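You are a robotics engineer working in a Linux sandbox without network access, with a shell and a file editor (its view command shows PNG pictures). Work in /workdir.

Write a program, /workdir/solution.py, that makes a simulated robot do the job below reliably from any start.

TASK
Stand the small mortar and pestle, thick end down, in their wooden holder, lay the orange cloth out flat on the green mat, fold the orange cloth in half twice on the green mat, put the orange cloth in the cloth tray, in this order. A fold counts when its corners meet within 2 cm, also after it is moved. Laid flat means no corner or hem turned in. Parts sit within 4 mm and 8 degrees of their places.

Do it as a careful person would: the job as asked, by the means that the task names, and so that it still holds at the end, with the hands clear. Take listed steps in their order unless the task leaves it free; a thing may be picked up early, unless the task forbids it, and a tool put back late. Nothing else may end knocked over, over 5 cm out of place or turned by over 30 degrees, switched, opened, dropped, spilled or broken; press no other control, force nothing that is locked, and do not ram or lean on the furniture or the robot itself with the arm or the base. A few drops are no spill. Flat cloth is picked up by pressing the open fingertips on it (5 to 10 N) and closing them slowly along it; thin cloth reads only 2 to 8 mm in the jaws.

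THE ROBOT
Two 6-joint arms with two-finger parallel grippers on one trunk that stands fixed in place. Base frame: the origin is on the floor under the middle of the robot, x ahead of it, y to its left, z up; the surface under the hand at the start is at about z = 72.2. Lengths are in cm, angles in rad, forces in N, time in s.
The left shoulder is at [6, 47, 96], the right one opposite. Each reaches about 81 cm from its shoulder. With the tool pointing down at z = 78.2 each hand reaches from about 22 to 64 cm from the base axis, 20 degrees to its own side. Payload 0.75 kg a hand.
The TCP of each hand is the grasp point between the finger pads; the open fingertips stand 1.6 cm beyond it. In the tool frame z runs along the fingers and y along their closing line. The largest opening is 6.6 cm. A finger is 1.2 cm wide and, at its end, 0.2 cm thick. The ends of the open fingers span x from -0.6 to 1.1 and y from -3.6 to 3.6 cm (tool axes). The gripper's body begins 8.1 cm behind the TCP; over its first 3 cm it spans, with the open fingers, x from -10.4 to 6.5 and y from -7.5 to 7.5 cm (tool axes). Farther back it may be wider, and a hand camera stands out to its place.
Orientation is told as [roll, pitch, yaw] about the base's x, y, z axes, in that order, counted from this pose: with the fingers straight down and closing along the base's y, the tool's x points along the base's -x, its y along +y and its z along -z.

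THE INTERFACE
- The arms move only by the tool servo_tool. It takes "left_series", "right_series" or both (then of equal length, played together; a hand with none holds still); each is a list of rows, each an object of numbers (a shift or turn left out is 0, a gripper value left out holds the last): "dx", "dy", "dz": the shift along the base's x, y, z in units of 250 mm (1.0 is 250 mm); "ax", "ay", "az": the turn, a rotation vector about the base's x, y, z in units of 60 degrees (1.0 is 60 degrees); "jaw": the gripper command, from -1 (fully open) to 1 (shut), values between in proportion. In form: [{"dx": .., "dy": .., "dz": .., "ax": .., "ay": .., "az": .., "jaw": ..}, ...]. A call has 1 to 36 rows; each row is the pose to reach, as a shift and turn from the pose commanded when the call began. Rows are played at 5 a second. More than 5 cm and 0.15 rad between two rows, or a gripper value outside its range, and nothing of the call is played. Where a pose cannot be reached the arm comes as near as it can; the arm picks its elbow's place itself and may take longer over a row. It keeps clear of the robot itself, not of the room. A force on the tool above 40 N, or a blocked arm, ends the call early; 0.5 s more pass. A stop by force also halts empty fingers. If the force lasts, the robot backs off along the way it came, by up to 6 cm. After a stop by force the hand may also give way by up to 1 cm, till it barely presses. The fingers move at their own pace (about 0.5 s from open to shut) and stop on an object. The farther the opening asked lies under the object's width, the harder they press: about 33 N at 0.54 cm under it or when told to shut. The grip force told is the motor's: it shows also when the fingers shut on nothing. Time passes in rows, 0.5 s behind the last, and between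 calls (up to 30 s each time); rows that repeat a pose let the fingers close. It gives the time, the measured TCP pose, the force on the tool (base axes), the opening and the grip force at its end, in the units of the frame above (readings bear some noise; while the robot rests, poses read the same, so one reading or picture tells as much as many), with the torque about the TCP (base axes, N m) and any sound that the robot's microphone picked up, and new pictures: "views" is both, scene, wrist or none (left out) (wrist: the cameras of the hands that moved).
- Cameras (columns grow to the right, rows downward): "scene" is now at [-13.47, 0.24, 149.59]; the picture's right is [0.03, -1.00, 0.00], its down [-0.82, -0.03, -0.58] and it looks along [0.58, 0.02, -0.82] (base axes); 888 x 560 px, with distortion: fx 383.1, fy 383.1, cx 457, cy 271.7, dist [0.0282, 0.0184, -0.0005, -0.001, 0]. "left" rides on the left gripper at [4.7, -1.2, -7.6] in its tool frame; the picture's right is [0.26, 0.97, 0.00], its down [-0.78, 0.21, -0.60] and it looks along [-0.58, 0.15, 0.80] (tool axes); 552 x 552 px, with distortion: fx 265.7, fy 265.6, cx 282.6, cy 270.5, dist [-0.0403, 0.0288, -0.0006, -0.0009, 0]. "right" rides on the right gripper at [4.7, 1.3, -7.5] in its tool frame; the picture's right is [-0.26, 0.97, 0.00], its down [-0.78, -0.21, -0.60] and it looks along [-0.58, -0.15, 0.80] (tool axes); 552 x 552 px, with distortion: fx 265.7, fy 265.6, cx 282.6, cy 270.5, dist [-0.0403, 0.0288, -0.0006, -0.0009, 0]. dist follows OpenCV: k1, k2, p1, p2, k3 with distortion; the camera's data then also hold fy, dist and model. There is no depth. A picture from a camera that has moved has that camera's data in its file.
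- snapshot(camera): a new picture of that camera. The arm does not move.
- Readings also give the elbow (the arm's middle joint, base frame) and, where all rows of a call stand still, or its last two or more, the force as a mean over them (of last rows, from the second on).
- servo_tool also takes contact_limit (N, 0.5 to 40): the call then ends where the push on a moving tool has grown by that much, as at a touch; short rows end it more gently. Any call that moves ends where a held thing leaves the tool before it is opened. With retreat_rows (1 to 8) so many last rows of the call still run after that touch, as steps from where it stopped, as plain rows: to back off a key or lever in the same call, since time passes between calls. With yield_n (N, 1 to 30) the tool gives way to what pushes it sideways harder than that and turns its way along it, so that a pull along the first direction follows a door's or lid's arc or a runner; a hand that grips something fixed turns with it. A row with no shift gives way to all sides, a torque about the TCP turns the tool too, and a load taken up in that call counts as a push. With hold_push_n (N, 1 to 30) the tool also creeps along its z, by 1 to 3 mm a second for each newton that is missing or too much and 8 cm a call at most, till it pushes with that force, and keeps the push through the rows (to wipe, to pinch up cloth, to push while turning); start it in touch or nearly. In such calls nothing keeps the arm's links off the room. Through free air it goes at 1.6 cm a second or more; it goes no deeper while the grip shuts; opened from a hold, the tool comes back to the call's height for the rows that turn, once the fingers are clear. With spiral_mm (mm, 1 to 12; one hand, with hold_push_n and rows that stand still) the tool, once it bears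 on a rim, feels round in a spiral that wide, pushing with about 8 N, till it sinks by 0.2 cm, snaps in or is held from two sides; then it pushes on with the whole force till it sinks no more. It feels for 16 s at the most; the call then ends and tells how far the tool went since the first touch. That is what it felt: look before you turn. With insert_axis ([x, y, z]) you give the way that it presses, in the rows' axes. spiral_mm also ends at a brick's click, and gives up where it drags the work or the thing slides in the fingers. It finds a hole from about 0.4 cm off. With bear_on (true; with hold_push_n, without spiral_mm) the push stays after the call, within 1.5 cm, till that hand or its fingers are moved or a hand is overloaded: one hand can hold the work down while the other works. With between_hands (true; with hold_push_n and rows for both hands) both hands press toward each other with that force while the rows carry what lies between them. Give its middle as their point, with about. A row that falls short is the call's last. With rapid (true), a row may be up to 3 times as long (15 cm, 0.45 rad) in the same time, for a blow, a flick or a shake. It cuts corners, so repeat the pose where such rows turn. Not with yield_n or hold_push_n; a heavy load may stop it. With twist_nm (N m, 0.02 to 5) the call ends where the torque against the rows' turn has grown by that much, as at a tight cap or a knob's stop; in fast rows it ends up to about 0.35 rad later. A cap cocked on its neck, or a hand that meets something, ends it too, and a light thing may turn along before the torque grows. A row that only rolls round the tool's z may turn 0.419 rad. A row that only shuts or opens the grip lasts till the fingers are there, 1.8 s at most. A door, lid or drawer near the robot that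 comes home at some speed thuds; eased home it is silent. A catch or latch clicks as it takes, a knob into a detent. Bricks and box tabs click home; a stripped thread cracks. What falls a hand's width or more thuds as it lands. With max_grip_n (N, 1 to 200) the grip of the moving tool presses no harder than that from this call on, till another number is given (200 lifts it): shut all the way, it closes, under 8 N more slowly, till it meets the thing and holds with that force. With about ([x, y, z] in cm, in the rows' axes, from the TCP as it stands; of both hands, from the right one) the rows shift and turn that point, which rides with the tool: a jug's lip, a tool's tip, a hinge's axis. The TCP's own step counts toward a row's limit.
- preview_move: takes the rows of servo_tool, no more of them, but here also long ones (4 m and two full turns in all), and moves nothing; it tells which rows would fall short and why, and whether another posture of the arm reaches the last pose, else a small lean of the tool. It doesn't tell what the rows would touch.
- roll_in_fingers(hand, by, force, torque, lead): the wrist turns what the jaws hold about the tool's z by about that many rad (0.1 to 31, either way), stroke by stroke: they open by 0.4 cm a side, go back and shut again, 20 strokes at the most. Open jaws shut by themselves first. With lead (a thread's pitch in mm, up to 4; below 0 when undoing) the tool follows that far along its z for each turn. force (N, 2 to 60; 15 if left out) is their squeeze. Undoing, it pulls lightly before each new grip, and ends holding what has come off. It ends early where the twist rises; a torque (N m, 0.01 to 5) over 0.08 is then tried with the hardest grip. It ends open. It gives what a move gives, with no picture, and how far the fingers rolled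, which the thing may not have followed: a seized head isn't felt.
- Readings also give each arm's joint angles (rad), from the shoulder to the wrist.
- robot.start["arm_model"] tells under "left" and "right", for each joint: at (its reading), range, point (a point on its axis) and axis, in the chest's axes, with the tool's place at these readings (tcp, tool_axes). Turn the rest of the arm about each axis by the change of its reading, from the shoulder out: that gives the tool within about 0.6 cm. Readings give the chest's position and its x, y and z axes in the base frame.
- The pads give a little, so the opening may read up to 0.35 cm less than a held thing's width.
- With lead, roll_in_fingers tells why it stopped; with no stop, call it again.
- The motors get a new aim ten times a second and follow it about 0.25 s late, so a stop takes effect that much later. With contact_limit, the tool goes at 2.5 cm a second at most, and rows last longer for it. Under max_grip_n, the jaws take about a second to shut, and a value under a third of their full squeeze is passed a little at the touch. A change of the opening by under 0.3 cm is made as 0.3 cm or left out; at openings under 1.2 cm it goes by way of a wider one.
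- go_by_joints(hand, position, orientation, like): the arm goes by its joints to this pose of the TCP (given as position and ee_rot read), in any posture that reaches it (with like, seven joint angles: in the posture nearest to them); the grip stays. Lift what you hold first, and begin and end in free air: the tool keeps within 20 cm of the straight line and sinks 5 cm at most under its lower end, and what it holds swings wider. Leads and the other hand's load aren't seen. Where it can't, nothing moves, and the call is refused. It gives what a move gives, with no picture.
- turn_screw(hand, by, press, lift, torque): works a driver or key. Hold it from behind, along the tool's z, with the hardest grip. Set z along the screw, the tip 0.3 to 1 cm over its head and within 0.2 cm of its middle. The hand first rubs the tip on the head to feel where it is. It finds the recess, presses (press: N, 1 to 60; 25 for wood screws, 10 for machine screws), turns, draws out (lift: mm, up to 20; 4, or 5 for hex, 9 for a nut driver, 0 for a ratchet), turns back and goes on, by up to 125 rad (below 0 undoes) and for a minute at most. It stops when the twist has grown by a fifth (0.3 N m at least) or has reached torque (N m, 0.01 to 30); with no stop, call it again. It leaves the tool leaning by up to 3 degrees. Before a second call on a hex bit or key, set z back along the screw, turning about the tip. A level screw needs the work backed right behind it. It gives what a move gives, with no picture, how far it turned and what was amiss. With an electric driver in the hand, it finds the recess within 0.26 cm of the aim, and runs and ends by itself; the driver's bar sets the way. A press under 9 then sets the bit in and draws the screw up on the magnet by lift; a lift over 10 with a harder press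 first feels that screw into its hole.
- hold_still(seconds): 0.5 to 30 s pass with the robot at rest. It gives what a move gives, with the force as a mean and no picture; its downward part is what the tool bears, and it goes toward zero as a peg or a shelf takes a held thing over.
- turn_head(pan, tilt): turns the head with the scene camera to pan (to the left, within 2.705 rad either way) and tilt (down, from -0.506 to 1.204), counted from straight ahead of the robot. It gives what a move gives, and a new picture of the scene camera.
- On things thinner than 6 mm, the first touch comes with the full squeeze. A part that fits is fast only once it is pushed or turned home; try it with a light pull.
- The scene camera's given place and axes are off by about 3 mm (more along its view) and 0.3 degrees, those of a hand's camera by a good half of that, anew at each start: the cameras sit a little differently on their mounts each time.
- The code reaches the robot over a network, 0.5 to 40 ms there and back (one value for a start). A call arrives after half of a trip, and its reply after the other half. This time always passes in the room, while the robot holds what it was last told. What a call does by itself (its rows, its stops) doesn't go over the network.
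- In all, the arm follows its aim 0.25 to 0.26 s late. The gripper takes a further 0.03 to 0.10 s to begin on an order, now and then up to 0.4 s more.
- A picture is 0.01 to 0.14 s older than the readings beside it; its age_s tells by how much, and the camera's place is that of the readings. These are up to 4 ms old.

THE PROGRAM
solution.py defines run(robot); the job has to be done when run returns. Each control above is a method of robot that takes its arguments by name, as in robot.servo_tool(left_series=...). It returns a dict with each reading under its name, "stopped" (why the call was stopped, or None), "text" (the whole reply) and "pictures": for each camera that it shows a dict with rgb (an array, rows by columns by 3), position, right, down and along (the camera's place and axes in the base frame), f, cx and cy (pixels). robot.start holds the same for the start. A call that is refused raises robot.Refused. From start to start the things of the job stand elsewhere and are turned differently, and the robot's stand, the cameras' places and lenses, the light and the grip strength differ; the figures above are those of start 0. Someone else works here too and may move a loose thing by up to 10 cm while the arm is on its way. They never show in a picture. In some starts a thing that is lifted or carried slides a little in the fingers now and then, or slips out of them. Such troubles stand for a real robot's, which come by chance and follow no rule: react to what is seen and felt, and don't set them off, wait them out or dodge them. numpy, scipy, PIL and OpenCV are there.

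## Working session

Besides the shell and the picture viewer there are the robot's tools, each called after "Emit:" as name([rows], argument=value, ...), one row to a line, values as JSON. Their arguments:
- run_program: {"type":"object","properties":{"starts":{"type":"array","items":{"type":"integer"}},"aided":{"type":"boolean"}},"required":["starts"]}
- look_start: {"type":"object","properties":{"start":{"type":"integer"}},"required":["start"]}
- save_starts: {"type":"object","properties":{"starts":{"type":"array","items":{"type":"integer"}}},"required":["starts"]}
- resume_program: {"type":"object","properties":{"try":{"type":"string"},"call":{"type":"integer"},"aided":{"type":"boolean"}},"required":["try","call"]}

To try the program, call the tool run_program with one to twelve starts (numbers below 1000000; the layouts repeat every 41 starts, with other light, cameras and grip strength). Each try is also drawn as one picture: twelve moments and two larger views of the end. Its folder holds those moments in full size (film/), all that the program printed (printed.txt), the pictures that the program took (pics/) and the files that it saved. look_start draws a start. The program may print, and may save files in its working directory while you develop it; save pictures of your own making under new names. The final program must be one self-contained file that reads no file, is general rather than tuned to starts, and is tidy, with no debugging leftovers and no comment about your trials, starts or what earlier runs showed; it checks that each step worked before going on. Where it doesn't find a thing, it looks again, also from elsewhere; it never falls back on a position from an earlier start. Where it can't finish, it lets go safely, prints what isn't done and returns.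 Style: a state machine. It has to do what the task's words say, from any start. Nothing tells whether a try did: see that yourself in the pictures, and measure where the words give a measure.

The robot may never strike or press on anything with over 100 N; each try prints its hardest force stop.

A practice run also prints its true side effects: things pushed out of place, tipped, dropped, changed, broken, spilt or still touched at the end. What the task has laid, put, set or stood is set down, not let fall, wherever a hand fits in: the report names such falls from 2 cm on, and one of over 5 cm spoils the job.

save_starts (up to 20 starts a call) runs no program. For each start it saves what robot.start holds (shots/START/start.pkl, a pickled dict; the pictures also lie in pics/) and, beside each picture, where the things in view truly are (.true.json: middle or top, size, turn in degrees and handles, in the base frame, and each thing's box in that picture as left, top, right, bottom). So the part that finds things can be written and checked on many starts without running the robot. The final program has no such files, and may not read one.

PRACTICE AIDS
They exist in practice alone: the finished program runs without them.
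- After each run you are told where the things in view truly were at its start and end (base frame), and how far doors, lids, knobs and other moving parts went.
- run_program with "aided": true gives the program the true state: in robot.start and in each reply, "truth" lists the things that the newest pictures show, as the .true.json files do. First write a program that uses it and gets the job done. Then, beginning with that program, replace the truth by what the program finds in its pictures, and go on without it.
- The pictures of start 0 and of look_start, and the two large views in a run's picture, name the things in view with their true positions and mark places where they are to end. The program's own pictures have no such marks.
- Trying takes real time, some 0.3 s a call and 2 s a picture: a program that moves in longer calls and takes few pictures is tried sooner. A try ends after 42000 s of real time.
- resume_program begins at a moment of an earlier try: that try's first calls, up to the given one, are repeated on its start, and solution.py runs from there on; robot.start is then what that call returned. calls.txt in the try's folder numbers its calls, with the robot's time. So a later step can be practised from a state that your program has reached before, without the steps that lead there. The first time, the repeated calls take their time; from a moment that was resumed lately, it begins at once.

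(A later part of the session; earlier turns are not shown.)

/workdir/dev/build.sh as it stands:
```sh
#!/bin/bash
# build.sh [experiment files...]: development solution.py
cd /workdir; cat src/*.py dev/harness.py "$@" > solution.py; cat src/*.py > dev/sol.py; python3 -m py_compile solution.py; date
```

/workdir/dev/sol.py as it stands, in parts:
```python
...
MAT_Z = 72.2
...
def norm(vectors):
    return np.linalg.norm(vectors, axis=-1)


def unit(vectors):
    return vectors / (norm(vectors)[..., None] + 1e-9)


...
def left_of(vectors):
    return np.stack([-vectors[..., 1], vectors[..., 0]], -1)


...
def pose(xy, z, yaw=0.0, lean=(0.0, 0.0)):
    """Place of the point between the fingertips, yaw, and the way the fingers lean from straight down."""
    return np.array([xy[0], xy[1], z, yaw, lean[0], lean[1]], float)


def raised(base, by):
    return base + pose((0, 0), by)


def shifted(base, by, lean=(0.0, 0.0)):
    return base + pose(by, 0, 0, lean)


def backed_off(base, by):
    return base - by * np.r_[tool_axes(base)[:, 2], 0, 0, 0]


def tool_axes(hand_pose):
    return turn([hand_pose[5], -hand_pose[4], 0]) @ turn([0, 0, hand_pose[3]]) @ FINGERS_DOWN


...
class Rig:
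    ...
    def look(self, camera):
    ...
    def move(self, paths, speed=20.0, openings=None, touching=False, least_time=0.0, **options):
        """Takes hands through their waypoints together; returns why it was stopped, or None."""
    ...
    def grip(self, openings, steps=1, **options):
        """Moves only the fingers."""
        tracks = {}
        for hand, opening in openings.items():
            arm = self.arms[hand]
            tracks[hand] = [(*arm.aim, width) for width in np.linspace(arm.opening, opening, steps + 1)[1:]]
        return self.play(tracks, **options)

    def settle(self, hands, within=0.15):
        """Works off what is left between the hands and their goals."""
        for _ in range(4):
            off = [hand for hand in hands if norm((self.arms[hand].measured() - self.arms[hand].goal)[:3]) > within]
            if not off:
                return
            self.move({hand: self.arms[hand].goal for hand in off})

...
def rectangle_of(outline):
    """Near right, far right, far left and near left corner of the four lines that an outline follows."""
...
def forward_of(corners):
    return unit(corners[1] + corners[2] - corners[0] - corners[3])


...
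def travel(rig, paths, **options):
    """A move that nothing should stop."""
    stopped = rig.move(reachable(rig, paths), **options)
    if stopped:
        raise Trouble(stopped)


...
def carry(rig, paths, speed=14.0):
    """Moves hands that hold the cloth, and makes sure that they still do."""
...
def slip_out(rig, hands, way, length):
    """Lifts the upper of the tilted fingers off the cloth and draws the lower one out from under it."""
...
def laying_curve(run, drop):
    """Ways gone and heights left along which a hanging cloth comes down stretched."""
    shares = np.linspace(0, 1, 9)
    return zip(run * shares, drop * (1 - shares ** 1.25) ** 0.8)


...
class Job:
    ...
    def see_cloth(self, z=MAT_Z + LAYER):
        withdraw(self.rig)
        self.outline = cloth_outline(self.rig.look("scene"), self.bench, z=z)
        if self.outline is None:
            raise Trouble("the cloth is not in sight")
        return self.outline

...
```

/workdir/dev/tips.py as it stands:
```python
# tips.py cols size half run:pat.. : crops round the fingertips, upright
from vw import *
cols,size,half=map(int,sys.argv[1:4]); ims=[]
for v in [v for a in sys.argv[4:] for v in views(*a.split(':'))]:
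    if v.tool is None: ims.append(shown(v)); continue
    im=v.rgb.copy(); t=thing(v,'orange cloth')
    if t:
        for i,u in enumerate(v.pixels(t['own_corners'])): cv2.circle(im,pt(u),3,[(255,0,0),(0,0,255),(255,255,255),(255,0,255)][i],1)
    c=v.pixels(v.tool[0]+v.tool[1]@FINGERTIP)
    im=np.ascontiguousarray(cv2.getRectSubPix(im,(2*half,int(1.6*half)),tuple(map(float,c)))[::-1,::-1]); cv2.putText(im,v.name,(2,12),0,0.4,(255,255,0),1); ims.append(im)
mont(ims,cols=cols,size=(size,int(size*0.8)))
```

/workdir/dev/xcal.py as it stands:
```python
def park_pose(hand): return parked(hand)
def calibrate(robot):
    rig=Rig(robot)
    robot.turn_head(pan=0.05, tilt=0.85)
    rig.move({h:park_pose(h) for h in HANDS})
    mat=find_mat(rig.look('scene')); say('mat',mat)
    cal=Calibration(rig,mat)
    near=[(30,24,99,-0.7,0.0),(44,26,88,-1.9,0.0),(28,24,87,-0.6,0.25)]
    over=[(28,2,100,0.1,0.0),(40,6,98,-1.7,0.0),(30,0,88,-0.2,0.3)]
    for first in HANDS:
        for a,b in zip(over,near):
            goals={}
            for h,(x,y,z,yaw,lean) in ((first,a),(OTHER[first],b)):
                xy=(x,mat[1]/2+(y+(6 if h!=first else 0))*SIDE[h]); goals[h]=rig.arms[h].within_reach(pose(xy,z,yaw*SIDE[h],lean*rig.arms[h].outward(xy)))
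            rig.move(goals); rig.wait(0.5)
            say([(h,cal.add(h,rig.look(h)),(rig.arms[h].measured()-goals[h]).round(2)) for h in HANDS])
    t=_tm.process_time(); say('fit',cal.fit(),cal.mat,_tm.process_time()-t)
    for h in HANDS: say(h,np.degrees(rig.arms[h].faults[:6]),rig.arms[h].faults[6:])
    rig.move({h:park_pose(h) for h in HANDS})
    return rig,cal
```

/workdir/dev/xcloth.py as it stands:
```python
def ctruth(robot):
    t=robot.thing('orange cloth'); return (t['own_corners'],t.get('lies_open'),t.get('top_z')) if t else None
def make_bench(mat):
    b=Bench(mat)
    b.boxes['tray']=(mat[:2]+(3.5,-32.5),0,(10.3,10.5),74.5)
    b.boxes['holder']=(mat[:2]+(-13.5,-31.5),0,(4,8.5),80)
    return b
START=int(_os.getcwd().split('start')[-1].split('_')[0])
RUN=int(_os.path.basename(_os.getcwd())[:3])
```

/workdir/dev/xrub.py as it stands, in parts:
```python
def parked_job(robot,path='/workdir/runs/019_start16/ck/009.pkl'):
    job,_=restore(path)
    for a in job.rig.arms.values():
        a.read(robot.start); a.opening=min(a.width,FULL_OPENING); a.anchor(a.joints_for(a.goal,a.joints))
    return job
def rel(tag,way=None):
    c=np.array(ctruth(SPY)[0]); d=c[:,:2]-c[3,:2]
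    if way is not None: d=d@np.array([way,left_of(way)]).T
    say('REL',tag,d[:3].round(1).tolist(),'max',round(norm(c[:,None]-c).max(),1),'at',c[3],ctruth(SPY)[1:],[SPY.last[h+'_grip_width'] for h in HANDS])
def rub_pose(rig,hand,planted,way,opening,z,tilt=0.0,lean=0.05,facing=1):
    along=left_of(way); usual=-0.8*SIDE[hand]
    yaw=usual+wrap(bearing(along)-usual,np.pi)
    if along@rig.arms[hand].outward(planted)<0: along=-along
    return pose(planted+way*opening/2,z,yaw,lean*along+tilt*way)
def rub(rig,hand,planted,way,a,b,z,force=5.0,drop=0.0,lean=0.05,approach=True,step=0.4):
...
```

Emit:
resume_program(try="034_start16", call=115, aided=true)

```text
start 16: the program ran to its end; ended at 225 s after 15 calls; force stops 0; side effects: none; picture: runs/035_start16/film.png
truly, at the start (base frame, cm): small cream mortar middle [24.8, 31.3, 73.7], turned -21.0 degrees; small cream pestle middle [26.2, 41.0, 75.5], turned 66.0 degrees; orange cloth middle [40.8, 33.9, 74.3], its own corners [[47.3, 31.9, 72.1], [40.1, 25.5, 72.1], [39.6, 29.5, 78.6], [41.8, 47.0, 72.2]], 22% lying open; green mat top [36.5, -2.0, 72.2], turned -90.0 degrees; cloth tray top [40.0, -34.5, 72.4], turned -90.0 degrees
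truly, at the end (base frame, cm): small cream mortar middle [24.8, 31.3, 73.7], turned -21.0 degrees; small cream pestle middle [26.2, 41.0, 75.5], turned 66.0 degrees; orange cloth middle [40.1, -9.7, 72.5], its own corners [[32.2, -4.2, 72.8], [31.6, -3.4, 72.6], [31.9, -2.5, 72.5], [31.9, -2.6, 72.3]], 27% lying open; green mat top [36.5, -2.0, 72.2], turned -90.0 degrees; cloth tray top [40.0, -34.5, 72.4], turned -90.0 degrees; wooden mortar holder middle [23.0, -33.5, 73.7], turned -90.0 degrees; cloth tray middle [40.0, -34.5, 73.2], turned -90.0 degrees
```

```bash
cd /workdir && dev/lg '035*' 'REL|STOP|TEXT|Err|end' 200; python3 dev/tips.py 5 320 170 '035*:*'
```

```text
== 035_start16
[1 t=194 r=1] REL start [[-2.9, -0.2], [-0.8, 0.4], [0.2, -0.0]] max 3.2 at [48.6 10.2 72.3] 0.27, 74.0 [3.95, 4.03]
[7 t=206 r=39] REL ironed [[-1.3, -0.3], [-0.7, 0.4], [0.2, -0.1]] max 1.6 at [50.4 9.9 72.3] 0.27, 73.9 [6.6, 4.03]
[15 t=225 r=86] REL twirled [[-1.6, -0.3], [-0.8, 0.3], [0.1, 0.0]] max 1.8 at [31.9 -2.6 72.3] 0.27, 73.8 [6.6, 6.45]
[15 t=225 r=86] end
```

View /tmp/m.png

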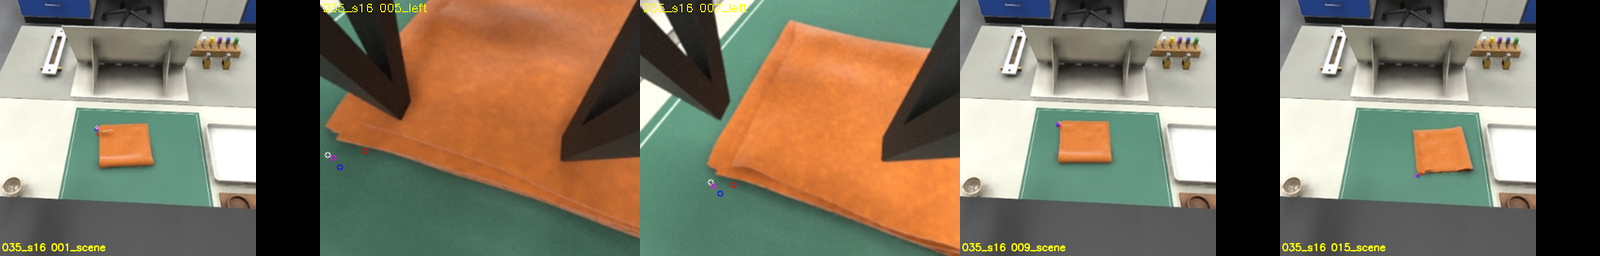

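```bash
cd /workdir
cat > dev/e18.py <<'E'
def main(robot):
    job=parked_job(robot); rig,bench=job.rig,job.bench
    c=rectangle_of(job.see_cloth()); along=forward_of(c); inw=left_of(along); rel('start',inw)
    tray,_,half,rim=bench.boxes['tray']; mid=(c[0]+c[1])/2; R='right'
    kind={36:'flat',37:'wide',38:'cross',39:'spat'}[RUN]
    if kind=='flat': p=rub(rig,R,mid+1.2*inw,inw,5.5,0,MAT_Z+0.5,force=6); lead=3.0
    if kind=='wide': p=rub(rig,R,mid-0.4*inw,inw,6.6,0,MAT_Z+0.3,force=6,drop=0.3); lead=3.0
    if kind=='cross': p=rub(rig,R,mid+2.5*inw-2.5*along,along,5.0,0,MAT_Z+0.5,force=6); lead=5.0
    if kind=='spat':
        f=lambda o:rub_pose(rig,R,mid+0.3*inw,inw,o*np.cos(0.8),MAT_Z+0.15+o/2*np.sin(0.8),0.8,0.0)
        travel(rig,{R:[raised(f(4),8),shifted(raised(f(4),2),-2*inw)]},openings={R:4.0})
        rig.move({R:shifted(f(4),-1.5*inw)},speed=5); rig.settle([R],0.1); rig.move({R:f(4)},speed=3); rig.look(R)
        rig.move({R:f(0)},openings={R:0.0},least_time=2.0); rig.grip({R:0.0}); p=f(0); lead=6.5
    rig.look(R); rel('pinched',inw)
    at=lambda xy,z:pose(xy,z,p[3],p[4:])
    carry(rig,{R:[at(p[:2]-inw,MAT_Z+3),at(tray+(0,half[1]+3),rim+3.0)]},speed=8); rig.look(R); rig.look('scene'); rel('lifted',inw)
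    carry(rig,{R:[at(tray+(0,-lead+2),rim+2.5),at(tray+(0,-lead),rim+0.5),at(tray+(0,-lead),73.3)]},speed=8); rig.look(R); rel('laid',inw)
    if kind in('flat','wide'): p=rub(rig,R,tray+(0,-lead),-inw,0.3,5.8,73.0,force=3,approach=False)
    elif kind=='cross': p=rub(rig,R,tray+(0,-lead),along,0.3,5.3,73.0,force=3,approach=False)
    else: slip_out(rig,[R],-inw,1.5); p=rig.arms[R].goal
    travel(rig,{R:backed_off(p,7)}); rig.look(R); rel('released',inw); job.see_cloth()
E
dev/build.sh dev/xcal.py dev/xcloth.py dev/xjob.py dev/xrub.py dev/e18.py
```

```text
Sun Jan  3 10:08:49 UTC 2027
```

Emit:
resume_program(try="035_start16", call=130, aided=true)

```text
start 16: the program ran to its end; ended at 249 s after 15 calls; force stops 0; side effects: none; picture: runs/036_start16/film.png
truly, at the start (base frame, cm): small cream mortar middle [24.8, 31.3, 73.7], turned -21.0 degrees; small cream pestle middle [26.2, 41.0, 75.5], turned 66.0 degrees; orange cloth middle [40.8, 33.9, 74.3], its own corners [[47.3, 31.9, 72.1], [40.1, 25.5, 72.1], [39.6, 29.5, 78.6], [41.8, 47.0, 72.2]], 22% lying open; green mat top [36.5, -2.0, 72.2], turned -90.0 degrees; cloth tray top [40.0, -34.5, 72.4], turned -90.0 degrees
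truly, at the end (base frame, cm): small cream mortar middle [24.8, 31.3, 73.7], turned -21.0 degrees; small cream pestle middle [26.2, 41.0, 75.5], turned 66.0 degrees; orange cloth middle [41.4, -29.6, 73.4], its own corners [[33.5, -27.0, 72.7], [36.5, -21.4, 75.0], [36.0, -20.1, 72.5], [36.1, -19.9, 72.3]], 29% lying open; green mat top [36.5, -2.0, 72.2], turned -90.0 degrees; cloth tray top [40.0, -34.5, 72.4], turned -90.0 degrees; wooden mortar holder middle [23.0, -33.5, 73.7], turned -90.0 degrees; cloth tray middle [40.0, -34.5, 73.2], turned -90.0 degrees
```

Emit:
resume_program(try="035_start16", call=130, aided=true)

```text
start 16: the program ran to its end; ended at 249 s after 15 calls; force stops 0; side effects: none; picture: runs/037_start16/film.png
truly, at the start (base frame, cm): small cream mortar middle [24.8, 31.3, 73.7], turned -21.0 degrees; small cream pestle middle [26.2, 41.0, 75.5], turned 66.0 degrees; orange cloth middle [40.8, 33.9, 74.3], its own corners [[47.3, 31.9, 72.1], [40.1, 25.5, 72.1], [39.6, 29.5, 78.6], [41.8, 47.0, 72.2]], 22% lying open; green mat top [36.5, -2.0, 72.2], turned -90.0 degrees; cloth tray top [40.0, -34.5, 72.4], turned -90.0 degrees
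truly, at the end (base frame, cm): small cream mortar middle [24.8, 31.3, 73.7], turned -21.0 degrees; small cream pestle middle [26.2, 41.0, 75.5], turned 66.0 degrees; orange cloth middle [39.6, -33.5, 72.8], its own corners [[31.2, -29.2, 73.0], [31.2, -27.5, 72.8], [31.1, -26.4, 72.7], [31.1, -26.1, 72.5]], 27% lying open; green mat top [36.5, -2.0, 72.2], turned -90.0 degrees; cloth tray top [40.0, -34.5, 72.4], turned -90.0 degrees; wooden mortar holder middle [23.0, -33.5, 73.7], turned -90.0 degrees; cloth tray middle [40.0, -34.5, 73.2], turned -90.0 degrees
```

Emit:
resume_program(try="035_start16", call=130, aided=true)

```text
start 16: the program ran to its end; ended at 255 s after 15 calls; force stops 0; side effects: none; picture: runs/038_start16/film.png
truly, at the start (base frame, cm): small cream mortar middle [24.8, 31.3, 73.7], turned -21.0 degrees; small cream pestle middle [26.2, 41.0, 75.5], turned 66.0 degrees; orange cloth middle [40.8, 33.9, 74.3], its own corners [[47.3, 31.9, 72.1], [40.1, 25.5, 72.1], [39.6, 29.5, 78.6], [41.8, 47.0, 72.2]], 22% lying open; green mat top [36.5, -2.0, 72.2], turned -90.0 degrees; cloth tray top [40.0, -34.5, 72.4], turned -90.0 degrees
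truly, at the end (base frame, cm): small cream mortar middle [24.8, 31.3, 73.7], turned -21.0 degrees; small cream pestle middle [26.2, 41.0, 75.5], turned 66.0 degrees; orange cloth middle [41.7, -34.0, 72.8], its own corners [[33.3, -28.7, 72.8], [34.0, -26.9, 72.9], [34.3, -26.2, 72.7], [34.3, -26.3, 72.5]], 27% lying open; green mat top [36.5, -2.0, 72.2], turned -90.0 degrees; cloth tray top [40.0, -34.5, 72.4], turned -90.0 degrees; wooden mortar holder middle [23.0, -33.5, 73.7], turned -90.0 degrees; cloth tray middle [40.0, -34.5, 73.2], turned -90.0 degrees
```

Emit:
resume_program(try="035_start16", call=130, aided=true)

```text
start 16: the program ran to its end; ended at 238 s after 13 calls; force stops 1, the hardest at 48 N; side effects: none; picture: runs/039_start16/film.png
truly, at the start (base frame, cm): small cream mortar middle [24.8, 31.3, 73.7], turned -21.0 degrees; small cream pestle middle [26.2, 41.0, 75.5], turned 66.0 degrees; orange cloth middle [40.8, 33.9, 74.3], its own corners [[47.3, 31.9, 72.1], [40.1, 25.5, 72.1], [39.6, 29.5, 78.6], [41.8, 47.0, 72.2]], 22% lying open; green mat top [36.5, -2.0, 72.2], turned -90.0 degrees; cloth tray top [40.0, -34.5, 72.4], turned -90.0 degrees
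truly, at the end (base frame, cm): small cream mortar middle [24.8, 31.3, 73.7], turned -21.0 degrees; small cream pestle middle [26.2, 41.0, 75.5], turned 66.0 degrees; orange cloth middle [40.1, -9.7, 72.5], its own corners [[32.2, -4.2, 72.8], [31.6, -3.4, 72.6], [31.9, -2.5, 72.5], [31.9, -2.6, 72.3]], 27% lying open; green mat top [36.5, -2.0, 72.2], turned -90.0 degrees; cloth tray top [39.9, -34.7, 72.4], turned -90.0 degrees; cloth tray middle [39.9, -34.7, 73.2], turned -90.0 degrees; wooden mortar holder middle [23.0, -33.5, 73.7], turned -90.0 degrees; leaflet middle [71.1, 1.0, 85.3], turned 90.0 degrees; brass foil cassette middle [81.5, -28.5, 74.9], turned 90.0 degrees; brass foil cassette middle [81.5, -36.0, 74.9], turned 90.0 degrees
ain(SPY)
         ~~~~^^^^^
  File "solution.py", line 1273, in main
    carry(rig,{R:[at(p[:2]-inw,MAT_Z+3),at(tray+(0,half[1]+3),rim+3.0)]},speed=8); rig.look(R); rig.look('scene'); rel('lifted',inw)
    ~~~~~^^^^^^^^^^^^^^^^^^^^^^^^^^^^^^^^^^^^^^^^^^^^^^^^^^^^^^^^^^^^^^^^^^^^^^^^
  File "solution.py", line 1214, in g
    r=f(*a,**k); say(' ',name,*[_short(x) for x in a if not isinstance(x,dict)],'->',_short(r),after(a) if after else ''); return r
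  File "solution.py", line 840, in carry
    raise Trouble("the cloth is not in the fingers")
<run_path>.Trouble: the cloth is not in the fingers
```

```bash
cd /workdir && dev/lg '03[6-9]*' 'REL|STOP|TEXT|Err|Troub' 200; python3 dev/tips.py 7 260 170 '036*:*' '037*:*' '038*:*' '039*:*'
```

```text
== 036_start16
[1 t=225 r=1] REL start [[-1.6, -0.1], [-0.8, 0.4], [0.1, -0.0]] max 1.8 at [31.9 -2.6 72.3] 0.27, 73.8 [6.6, 6.45]
[5 t=235 r=28] REL pinched [[-5.1, 1.1], [-0.7, 0.3], [0.2, -0.1]] max 5.4 at [31.8 -2.8 72.3] 0.27, 77.1 [6.6, 0.86]
[8 t=237 r=37] REL lifted [[-6.7, 1.8], [-0.8, -0.0], [0.1, -0.0]] max 7.1 at [32.6 -5.2 72.3] 0.29, 78.1 [6.6, 0.23]
[10 t=241 r=51] REL laid [[-6.8, 3.4], [-1.5, -0.2], [0.0, 0.1]] max 7.6 at [ 36.2 -19.9 72.3] 0.29, 76.4 [6.6, 0.23]
[13 t=246 r=80] REL released [[-6.8, 3.4], [-1.5, -0.2], [-0.2, 0.1]] max 7.6 at [ 36.1 -19.9 72.3] 0.29, 76.7 [6.6, 5.8]
== 037_start16
[1 t=225 r=1] REL start [[-1.6, -0.1], [-0.8, 0.4], [0.1, -0.0]] max 1.8 at [31.9 -2.6 72.3] 0.27, 73.8 [6.6, 6.45]
[5 t=236 r=30] REL pinched [[-3.7, 0.4], [-1.1, 0.3], [0.1, -0.0]] max 3.9 at [32.6 -5.8 72.3] 0.24, 75.2 [6.6, 0.94]
[8 t=237 r=41] REL lifted [[-3.0, 0.8], [-1.1, 0.2], [0.1, -0.1]] max 3.2 at [ 32.1 -10.4 72.3] 0.21, 79.5 [6.6, 0.65]
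[10 t=241 r=59] REL laid [[-3.0, 0.7], [-1.4, 0.3], [-0.3, 0.1]] max 3.1 at [ 31.3 -26.2 72.5] 0.23, 76.4 [6.6, 0.65]
[13 t=247 r=92] REL released [[-3.1, 0.3], [-1.4, 0.1], [-0.3, 0.0]] max 3.1 at [ 31.1 -26.1 72.5] 0.27, 74.9 [6.6, 5.8]
== 038_start16
[1 t=225 r=1] REL start [[-1.6, -0.1], [-0.8, 0.4], [0.1, -0.0]] max 1.8 at [31.9 -2.6 72.3] 0.27, 73.8 [6.6, 6.45]
[5 t=240 r=67] REL pinched [[-1.5, -0.0], [-0.7, 0.3], [0.2, -0.0]] max 1.8 at [31.9 -3.1 72.3] 0.24, 76.9 [6.6, 0.29]
[8 t=242 r=79] REL lifted [[-1.8, 0.3], [-0.8, 0.4], [0.1, -0.0]] max 1.9 at [33. -8.7 72.3] 0.23, 78.3 [6.6, 0.21]
[10 t=246 r=96] REL laid [[-2.2, 1.4], [-0.5, 0.4], [0.1, -0.1]] max 2.7 at [ 34.1 -25.9 72.5] 0.25, 77.2 [6.6, 0.23]
[13 t=251 r=130] REL released [[-2.3, 1.3], [-0.6, 0.4], [0.1, -0.0]] max 2.7 at [ 34.3 -26.3 72.5] 0.27, 74.5 [6.6, 5.25]
== 039_start16
[1 t=225 r=1] REL start [[-1.6, -0.1], [-0.8, 0.4], [0.1, -0.0]] max 1.8 at [31.9 -2.6 72.3] 0.27, 73.8 [6.6, 6.45]
[10 t=236 r=12] STOPPED stopped in row 4 right hand: the force on the tool passed its limit at 48 N the readings are from after the stop; the commanded pose is now the measured one
[12 t=237 r=15] REL pinched [[-1.6, -0.1], [-0.8, 0.4], [0.1, -0.0]] max 1.8 at [31.9 -2.6 72.3] 0.27, 73.8 [6.6, 0.0]
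 raise Trouble"the cloth is not in the fingers"
<run_path>.Trouble: the cloth is not in the fingers
```

View /tmp/m.png

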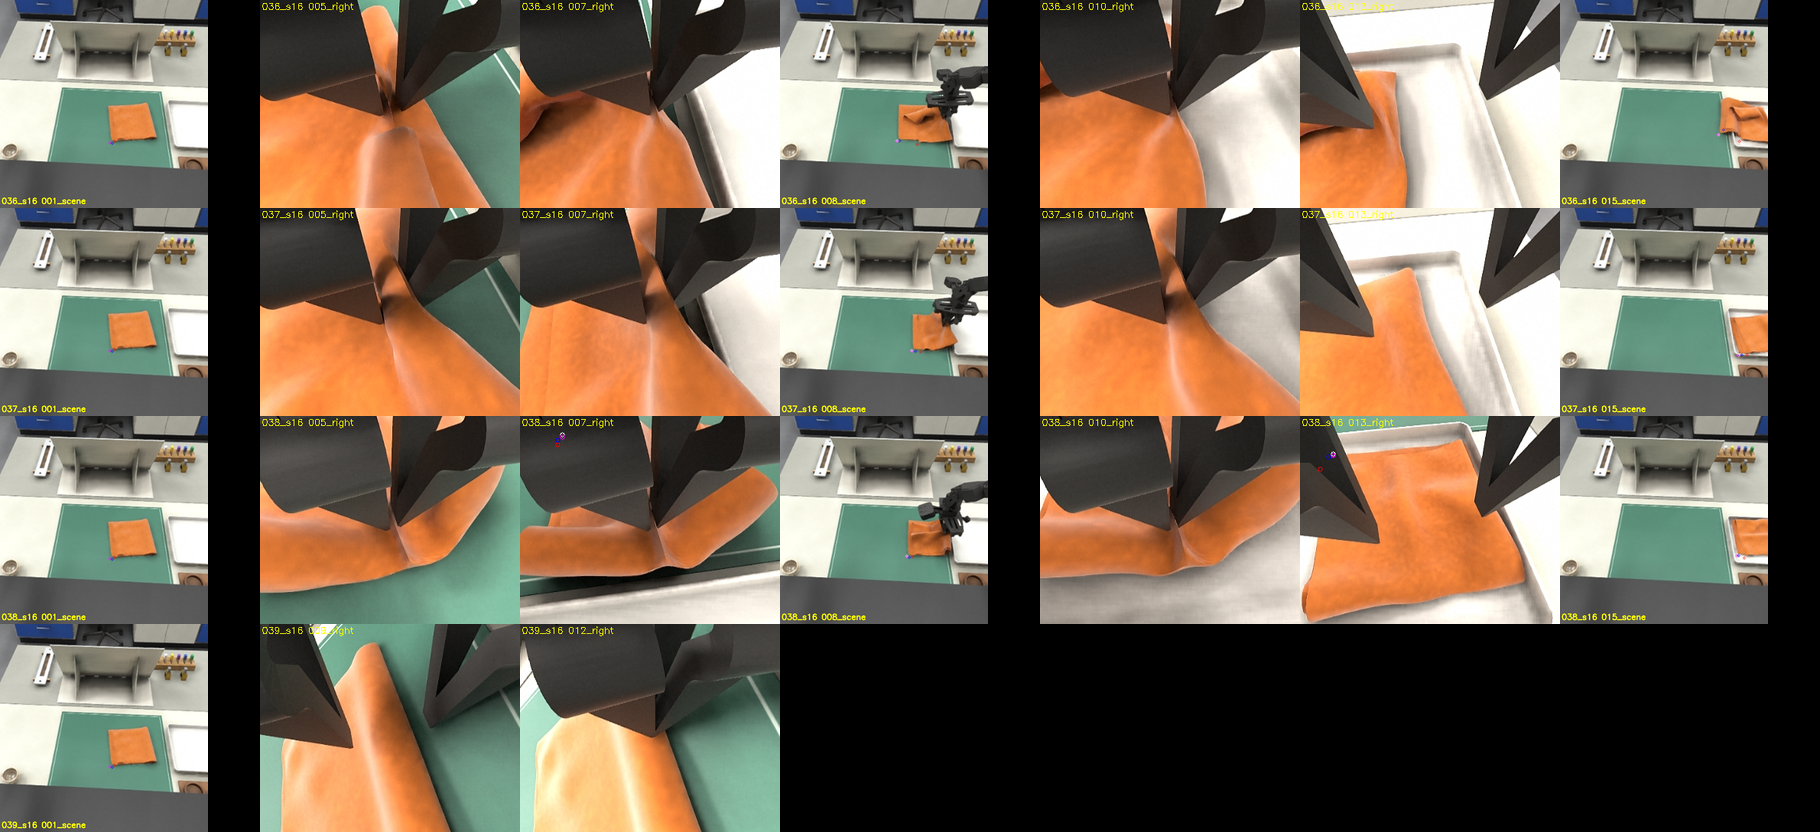

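```bash
cd /workdir
cat > dev/e19.py <<'E'
def main(robot):
    job=parked_job(robot); rig,bench=job.rig,job.bench
    robot.turn_head(pan=-0.3,tilt=0.85)
    c=rectangle_of(job.see_cloth()); ahead=forward_of(c); lft=left_of(ahead); rel('start',ahead)
    tray,_,half,rim=bench.boxes['tray']; R='right'; diag=unit(c[2]-c[0]); D=unit(np.ones(2))
    kind={40:'straddle',41:'side',42:'diag'}[RUN]
    at=lambda xy,z,lean=(0,0):pose(xy,z,p[3],p[4:]+lean)
    if kind=='straddle':
        w=left_of(diag); p=rub(rig,R,c[0]+3.0*diag-3.3*w,w,6.6,0,MAT_Z+0.1,force=5); end=tray-D*(11-3.0)
    if kind=='diag':
        p=rub(rig,R,c[0]-0.3*diag,diag,6.6,0,MAT_Z+0.3,force=5,drop=0.3); end=tray-D*(11-6.0)
    if kind=='side':
        p=rub(rig,R,c[0]+5*ahead-0.4*lft,lft,6.6,0,MAT_Z+0.3,force=5,drop=0.3); end=tray+(-2.5,-2.5)
    rig.look(R); rel('pinched',ahead)
    if kind=='side':
        carry(rig,{R:[at(p[:2]-lft,MAT_Z+3),at(tray+(-2,half[1]+3),rim+3.0)]},speed=8); rig.look(R); rig.look('scene'); rel('lifted',ahead)
        carry(rig,{R:[at(end+(0,2),rim+2.5),at(end,rim+0.5),at(end,73.3)]},speed=8)
    else:
        carry(rig,{R:[at(p[:2],MAT_Z+5),at(p[:2]+4*diag,MAT_Z+14),at(p[:2]+8*diag,MAT_Z+22),at(tray+D*6,MAT_Z+23)]},speed=10); rig.look(R); rig.look('scene'); rel('lifted',ahead)
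        run=norm(tray+D*6-end)
        carry(rig,{R:[at(tray+D*(6-g),73.3+l) for g,l in laying_curve(run,run+4)]},speed=8)
    rig.look(R); rel('laid',ahead)
    if kind=='straddle':
        rig.grip({R:3.0},steps=4); p=rig.arms[R].goal
    else: p=rub(rig,R,end,-lft if kind=='side' else -diag,0.3,5.8,73.0,force=3,approach=False)
    travel(rig,{R:backed_off(p,7)}); rig.look(R); rel('released',ahead); job.see_cloth()
E
dev/build.sh dev/xcal.py dev/xcloth.py dev/xjob.py dev/xrub.py dev/e19.py
```

```text
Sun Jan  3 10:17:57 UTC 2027
```

Emit:
resume_program(try="035_start16", call=124, aided=true)

```text
start 16: the program ran to its end; ended at 241 s after 16 calls; force stops 0; side effects: none; picture: runs/040_start16/film.png
truly, at the start (base frame, cm): small cream mortar middle [24.8, 31.3, 73.7], turned -21.0 degrees; small cream pestle middle [26.2, 41.0, 75.5], turned 66.0 degrees; orange cloth middle [40.8, 33.9, 74.3], its own corners [[47.3, 31.9, 72.1], [40.1, 25.5, 72.1], [39.6, 29.5, 78.6], [41.8, 47.0, 72.2]], 22% lying open; green mat top [36.5, -2.0, 72.2], turned -90.0 degrees; cloth tray top [40.0, -34.5, 72.4], turned -90.0 degrees
truly, at the end (base frame, cm): small cream mortar middle [24.8, 31.3, 73.7], turned -21.0 degrees; small cream pestle middle [26.2, 41.0, 75.5], turned 66.0 degrees; orange cloth middle [39.7, -37.8, 74.4], its own corners [[41.4, -33.0, 72.8], [48.1, -33.6, 72.5], [42.7, -33.5, 72.5], [40.0, -29.8, 72.5]], 17% lying open; green mat top [36.5, -2.0, 72.2], turned -90.0 degrees; cloth tray top [40.0, -34.5, 72.4], turned -90.0 degrees; wooden mortar holder middle [23.0, -33.5, 73.7], turned -90.0 degrees; cloth tray middle [40.0, -34.5, 73.2], turned -90.0 degrees
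```

Emit:
resume_program(try="035_start16", call=124, aided=true)

```text
start 16: the program ran to its end; ended at 235 s after 16 calls; force stops 0; side effects: none; picture: runs/041_start16/film.png
truly, at the start (base frame, cm): small cream mortar middle [24.8, 31.3, 73.7], turned -21.0 degrees; small cream pestle middle [26.2, 41.0, 75.5], turned 66.0 degrees; orange cloth middle [40.8, 33.9, 74.3], its own corners [[47.3, 31.9, 72.1], [40.1, 25.5, 72.1], [39.6, 29.5, 78.6], [41.8, 47.0, 72.2]], 22% lying open; green mat top [36.5, -2.0, 72.2], turned -90.0 degrees; cloth tray top [40.0, -34.5, 72.4], turned -90.0 degrees
truly, at the end (base frame, cm): small cream mortar middle [24.8, 31.3, 73.7], turned -21.0 degrees; small cream pestle middle [26.2, 41.0, 75.5], turned 66.0 degrees; orange cloth middle [40.4, -33.6, 72.9], its own corners [[46.9, -26.9, 73.0], [46.6, -25.0, 72.9], [47.4, -25.2, 72.6], [46.9, -24.6, 72.5]], 26% lying open; green mat top [36.5, -2.0, 72.2], turned -90.0 degrees; cloth tray top [40.0, -34.5, 72.4], turned -90.0 degrees; wooden mortar holder middle [23.0, -33.5, 73.7], turned -90.0 degrees; cloth tray middle [40.0, -34.5, 73.2], turned -90.0 degrees
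```

Emit:
resume_program(try="035_start16", call=124, aided=true)

```text
start 16: the program ran to its end; ended at 240 s after 16 calls; force stops 0; side effects: none; picture: runs/042_start16/film.png
truly, at the start (base frame, cm): small cream mortar middle [24.8, 31.3, 73.7], turned -21.0 degrees; small cream pestle middle [26.2, 41.0, 75.5], turned 66.0 degrees; orange cloth middle [40.8, 33.9, 74.3], its own corners [[47.3, 31.9, 72.1], [40.1, 25.5, 72.1], [39.6, 29.5, 78.6], [41.8, 47.0, 72.2]], 22% lying open; green mat top [36.5, -2.0, 72.2], turned -90.0 degrees; cloth tray top [40.0, -34.5, 72.4], turned -90.0 degrees
truly, at the end (base frame, cm): small cream mortar middle [24.8, 31.3, 73.7], turned -21.0 degrees; small cream pestle middle [26.2, 41.0, 75.5], turned 66.0 degrees; orange cloth middle [37.8, -32.6, 74.1], its own corners [[41.6, -27.6, 74.2], [43.3, -28.6, 73.7], [40.5, -27.8, 72.5], [38.2, -29.9, 72.5]], 15% lying open; green mat top [36.5, -2.0, 72.2], turned -90.0 degrees; cloth tray top [40.0, -34.5, 72.4], turned -90.0 degrees; wooden mortar holder middle [23.0, -33.5, 73.7], turned -90.0 degrees; cloth tray middle [40.0, -34.5, 73.2], turned -90.0 degrees
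```

```bash
cd /workdir && dev/lg '04[0-2]*' 'REL|STOP|TEXT|Err|Troub' 200; python3 dev/tips.py 7 260 200 '040*:*' '041*:*' '042*:*'
```

```text
== 040_start16
[2 t=210 r=4] REL start [[-1.3, -0.3], [-0.7, 0.3], [0.2, -0.1]] max 1.6 at [50.4 9.9 72.3] 0.27, 73.9 [6.6, 4.03]
[6 t=225 r=64] REL pinched [[-1.2, -0.5], [-0.7, 0.1], [0.2, -0.0]] max 1.6 at [49.9 9.9 72.3] 0.25, 74.6 [6.6, 0.23]
[9 t=232 r=91] REL lifted [[1.4, -2.3], [1.3, -3.9], [-1.4, -6.0]] max 9.4 at [ 44.3 -27.3 74.8] 0.14, 95.8 [6.6, 0.23]
[11 t=236 r=110] REL laid [[1.1, -3.1], [7.7, -4.4], [2.7, -4.1]] max 8.9 at [ 40.2 -29.8 72.5] 0.17, 79.3 [6.6, 0.23]
[14 t=240 r=125] REL released [[1.2, -3.3], [7.9, -4.2], [2.5, -3.8]] max 8.9 at [ 40. -29.8 72.5] 0.17, 78.4 [6.6, 2.96]
== 041_start16
[2 t=210 r=3] REL start [[-1.3, -0.3], [-0.7, 0.3], [0.2, -0.1]] max 1.6 at [50.4 9.9 72.3] 0.27, 73.9 [6.6, 4.03]
[6 t=220 r=32] REL pinched [[-1.6, -1.4], [-0.7, 0.2], [0.2, -0.1]] max 2.2 at [49.8 8.1 72.3] 0.23, 75.0 [6.6, 1.09]
[9 t=224 r=49] REL lifted [[-1.3, -1.6], [-0.7, 0.2], [0.2, -0.1]] max 2.2 at [47.4 -9.7 72.3] 0.2, 79.3 [6.6, 0.57]
[11 t=227 r=65] REL laid [[-0.2, -2.4], [-0.3, -0.4], [0.5, -0.6]] max 2.5 at [ 47. -24.5 72.5] 0.22, 76.3 [6.6, 0.57]
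[14 t=233 r=96] REL released [[-0.1, -2.3], [-0.3, -0.4], [0.5, -0.6]] max 2.4 at [ 46.9 -24.6 72.5] 0.26, 74.6 [6.6, 5.77]
== 042_start16
[2 t=210 r=3] REL start [[-1.3, -0.3], [-0.7, 0.3], [0.2, -0.1]] max 1.6 at [50.4 9.9 72.3] 0.27, 73.9 [6.6, 4.03]
[6 t=221 r=34] REL pinched [[-2.5, -2.0], [-1.0, -0.6], [0.2, -0.0]] max 3.4 at [48.8 8.9 72.3] 0.24, 75.3 [6.6, 0.34]
[9 t=227 r=61] REL lifted [[2.8, 2.2], [1.2, 0.7], [0.8, 0.1]] max 5.7 at [ 39.3 -28.3 74.2] 0.1, 94.9 [6.6, 0.34]
[11 t=232 r=80] REL laid [[3.3, 2.2], [5.3, 1.1], [2.2, 1.9]] max 5.5 at [ 37.8 -30.4 72.5] 0.15, 78.4 [6.6, 0.34]
[14 t=238 r=118] REL released [[3.5, 2.1], [5.2, 1.1], [2.4, 2.0]] max 5.4 at [ 38.2 -29.9 72.5] 0.15, 77.5 [6.6, 5.85]
```

View /tmp/m.png

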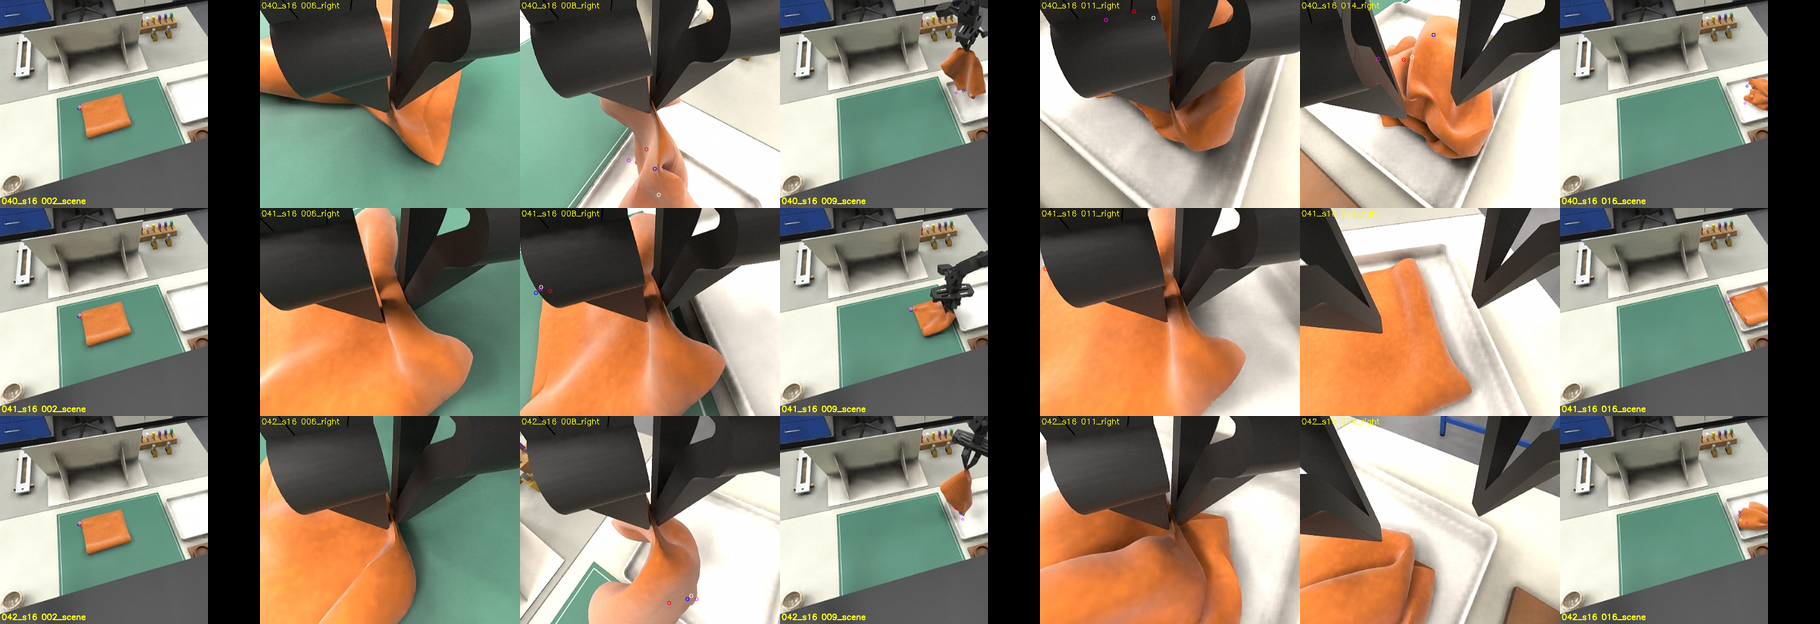

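```bash
cd /workdir
cat > dev/e19.py <<'E'
def main(robot):
    job=parked_job(robot); rig,bench=job.rig,job.bench
    robot.turn_head(pan=-0.3,tilt=0.85)
    c=rectangle_of(job.see_cloth()); ahead=forward_of(c); lft=left_of(ahead); rel('start',ahead)
    tray,_,half,rim=bench.boxes['tray']; R='right'
    frm,bite,force,drop={43:(7.5,6.0,8,0.15),44:(7.5,6.0,8,0.15),45:(7.5,4.5,8,0.15)}[RUN]
    at=lambda xy,z,lean=(0,0):pose(xy,z,p[3],p[4:]+lean)
    p=rub(rig,R,c[0]+frm*ahead+bite*lft,-lft,bite+0.6,0,MAT_Z+0.4,force=force,drop=-drop); end=tray+(frm-7.7,bite-8.7)
    rig.look(R); rel('pinched',ahead)
    carry(rig,{R:[at(p[:2]-lft,MAT_Z+2.5),at(np.array([end[0],tray[1]+half[1]+3]),rim+2.0)]},speed=8); rig.look(R); rig.look('scene'); rel('lifted',ahead)
    carry(rig,{R:[at(end+(0,2),rim+1.5),at(end,rim+0.5),at(end,73.3)]},speed=8)
    rig.look(R); rel('laid',ahead)
    p=rub(rig,R,end,-lft,0.3,bite,73.0,force=3,approach=False)
    travel(rig,{R:backed_off(p,7)}); rig.look(R); rel('released',ahead); job.see_cloth()
E
dev/build.sh dev/xcal.py dev/xcloth.py dev/xjob.py dev/xrub.py dev/e19.py; cd dev; python3 -c "
from vw import *
p=pose((0,0),0,0,(0,0.1)); a=tool_axes(p); print('finger at +y has z',a[2,1]*np.sign(a[1,1]))"
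```

```text
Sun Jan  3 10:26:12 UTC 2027
finger at +y has z 0.09983341664682815
```

Emit:
resume_program(try="035_start16", call=124, aided=true)

```text
start 16: the program ran to its end; ended at 236 s after 16 calls; force stops 0; side effects: none; picture: runs/043_start16/film.png
truly, at the start (base frame, cm): small cream mortar middle [24.8, 31.3, 73.7], turned -21.0 degrees; small cream pestle middle [26.2, 41.0, 75.5], turned 66.0 degrees; orange cloth middle [40.8, 33.9, 74.3], its own corners [[47.3, 31.9, 72.1], [40.1, 25.5, 72.1], [39.6, 29.5, 78.6], [41.8, 47.0, 72.2]], 22% lying open; green mat top [36.5, -2.0, 72.2], turned -90.0 degrees; cloth tray top [40.0, -34.5, 72.4], turned -90.0 degrees
truly, at the end (base frame, cm): small cream mortar middle [24.8, 31.3, 73.7], turned -21.0 degrees; small cream pestle middle [26.2, 41.0, 75.5], turned 66.0 degrees; orange cloth middle [40.2, -33.4, 73.0], its own corners [[46.9, -27.5, 73.0], [46.8, -25.4, 72.8], [47.4, -25.5, 72.7], [47.0, -24.4, 72.5]], 25% lying open; green mat top [36.5, -2.0, 72.2], turned -90.0 degrees; cloth tray top [40.0, -34.5, 72.4], turned -90.0 degrees; wooden mortar holder middle [23.0, -33.5, 73.7], turned -90.0 degrees; cloth tray middle [40.0, -34.5, 73.2], turned -90.0 degrees
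```

Emit:
resume_program(try="035_start16", call=130, aided=true)

```text
start 16: the program ran to its end; ended at 250 s after 16 calls; force stops 0; side effects: none; picture: runs/044_start16/film.png
truly, at the start (base frame, cm): small cream mortar middle [24.8, 31.3, 73.7], turned -21.0 degrees; small cream pestle middle [26.2, 41.0, 75.5], turned 66.0 degrees; orange cloth middle [40.8, 33.9, 74.3], its own corners [[47.3, 31.9, 72.1], [40.1, 25.5, 72.1], [39.6, 29.5, 78.6], [41.8, 47.0, 72.2]], 22% lying open; green mat top [36.5, -2.0, 72.2], turned -90.0 degrees; cloth tray top [40.0, -34.5, 72.4], turned -90.0 degrees
truly, at the end (base frame, cm): small cream mortar middle [24.8, 31.3, 73.7], turned -21.0 degrees; small cream pestle middle [26.2, 41.0, 75.5], turned 66.0 degrees; orange cloth middle [39.4, -33.3, 72.8], its own corners [[30.9, -29.2, 72.9], [30.8, -27.5, 72.8], [30.9, -26.2, 72.7], [31.0, -25.9, 72.5]], 27% lying open; green mat top [36.5, -2.0, 72.2], turned -90.0 degrees; cloth tray top [40.0, -34.5, 72.4], turned -90.0 degrees; wooden mortar holder middle [23.0, -33.5, 73.7], turned -90.0 degrees; cloth tray middle [40.0, -34.5, 73.2], turned -90.0 degrees
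```

Emit:
resume_program(try="035_start16", call=130, aided=true)

```text
start 16: the program ran to its end; ended at 248 s after 16 calls; force stops 0; side effects: none; picture: runs/045_start16/film.png
truly, at the start (base frame, cm): small cream mortar middle [24.8, 31.3, 73.7], turned -21.0 degrees; small cream pestle middle [26.2, 41.0, 75.5], turned 66.0 degrees; orange cloth middle [40.8, 33.9, 74.3], its own corners [[47.3, 31.9, 72.1], [40.1, 25.5, 72.1], [39.6, 29.5, 78.6], [41.8, 47.0, 72.2]], 22% lying open; green mat top [36.5, -2.0, 72.2], turned -90.0 degrees; cloth tray top [40.0, -34.5, 72.4], turned -90.0 degrees
truly, at the end (base frame, cm): small cream mortar middle [24.8, 31.3, 73.7], turned -21.0 degrees; small cream pestle middle [26.2, 41.0, 75.5], turned 66.0 degrees; orange cloth middle [39.9, -32.4, 72.9], its own corners [[31.9, -28.4, 72.9], [32.1, -26.4, 72.9], [32.1, -24.5, 74.3], [32.1, -24.4, 74.1]], 27% lying open; green mat top [36.5, -2.0, 72.2], turned -90.0 degrees; cloth tray top [40.0, -34.5, 72.4], turned -90.0 degrees; wooden mortar holder middle [23.0, -33.5, 73.7], turned -90.0 degrees; cloth tray middle [40.0, -34.5, 73.2], turned -90.0 degrees
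```

```bash
cd /workdir && dev/lg '04[3-5]*' 'REL|STOP|TEXT|Err|Troub' 200; python3 dev/tips.py 6 260 200 '043*:0?[!2]*' '044*:0?[!2]*' '045*:0?[!2]*'
```

```text
== 043_start16
[2 t=210 r=3] REL start [[-1.3, -0.3], [-0.7, 0.3], [0.2, -0.1]] max 1.6 at [50.4 9.9 72.3] 0.27, 73.9 [6.6, 4.03]
[6 t=220 r=31] REL pinched [[-0.9, -1.2], [-0.7, 0.4], [0.2, -0.0]] max 1.6 at [51.1 10.8 72.3] 0.2, 75.5 [6.6, 0.86]
[9 t=224 r=53] REL lifted [[-0.9, -2.0], [-0.8, 0.0], [0.2, -0.3]] max 2.2 at [ 47.2 -10.2 72.3] 0.2, 79.1 [6.6, 0.52]
[11 t=228 r=71] REL laid [[-0.0, -3.2], [-0.3, -1.2], [0.4, -1.4]] max 3.2 at [ 46.9 -24.9 72.5] 0.21, 77.2 [6.6, 0.52]
[14 t=234 r=106] REL released [[-0.2, -3.1], [-0.2, -1.0], [0.3, -1.1]] max 3.1 at [ 47. -24.4 72.5] 0.25, 75.2 [6.6, 6.03]
== 044_start16
[2 t=226 r=3] REL start [[0.1, -1.6], [-0.4, -0.8], [0.0, 0.1]] max 1.8 at [31.9 -2.6 72.3] 0.27, 73.8 [6.6, 6.45]
[6 t=236 r=45] REL pinched [[0.2, -1.7], [-0.3, -0.8], [0.0, 0.1]] max 1.9 at [32.1 -2.2 72.3] 0.23, 75.5 [6.6, 0.83]
[9 t=238 r=60] REL lifted [[-0.5, -2.8], [-0.3, -1.1], [0.1, 0.2]] max 3.0 at [ 31.5 -10. 72.3] 0.23, 78.6 [6.6, 0.7]
[11 t=242 r=79] REL laid [[-0.6, -3.2], [-0.4, -1.6], [-0.0, -0.3]] max 3.2 at [ 30.9 -26.1 72.5] 0.24, 76.1 [6.6, 0.6]
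[14 t=248 r=121] REL released [[-0.5, -3.3], [-0.4, -1.6], [-0.1, -0.3]] max 3.3 at [ 31. -25.9 72.5] 0.27, 74.9 [6.6, 6.01]
== 045_start16
[2 t=226 r=3] REL start [[0.1, -1.6], [-0.4, -0.8], [0.0, 0.1]] max 1.8 at [31.9 -2.6 72.3] 0.27, 73.8 [6.6, 6.45]
[6 t=235 r=33] REL pinched [[0.1, -1.4], [-0.4, -0.7], [-0.1, 0.2]] max 1.7 at [31.8 -3.5 72.3] 0.23, 75.8 [6.6, 0.94]
[9 t=238 r=45] REL lifted [[-0.5, -3.8], [-0.3, -1.9], [0.0, 0.2]] max 4.0 at [32. -6.8 72.3] 0.25, 77.2 [6.6, 0.86]
[11 t=241 r=61] REL laid [[-0.6, -4.0], [-0.2, -2.0], [-0.0, -0.1]] max 4.2 at [ 32.1 -24.4 74.3] 0.26, 75.2 [6.6, 0.86]
[14 t=246 r=90] REL released [[-0.6, -4.0], [-0.2, -2.0], [-0.0, -0.1]] max 4.2 at [ 32.1 -24.4 74.1] 0.27, 75.2 [6.6, 4.55]
```

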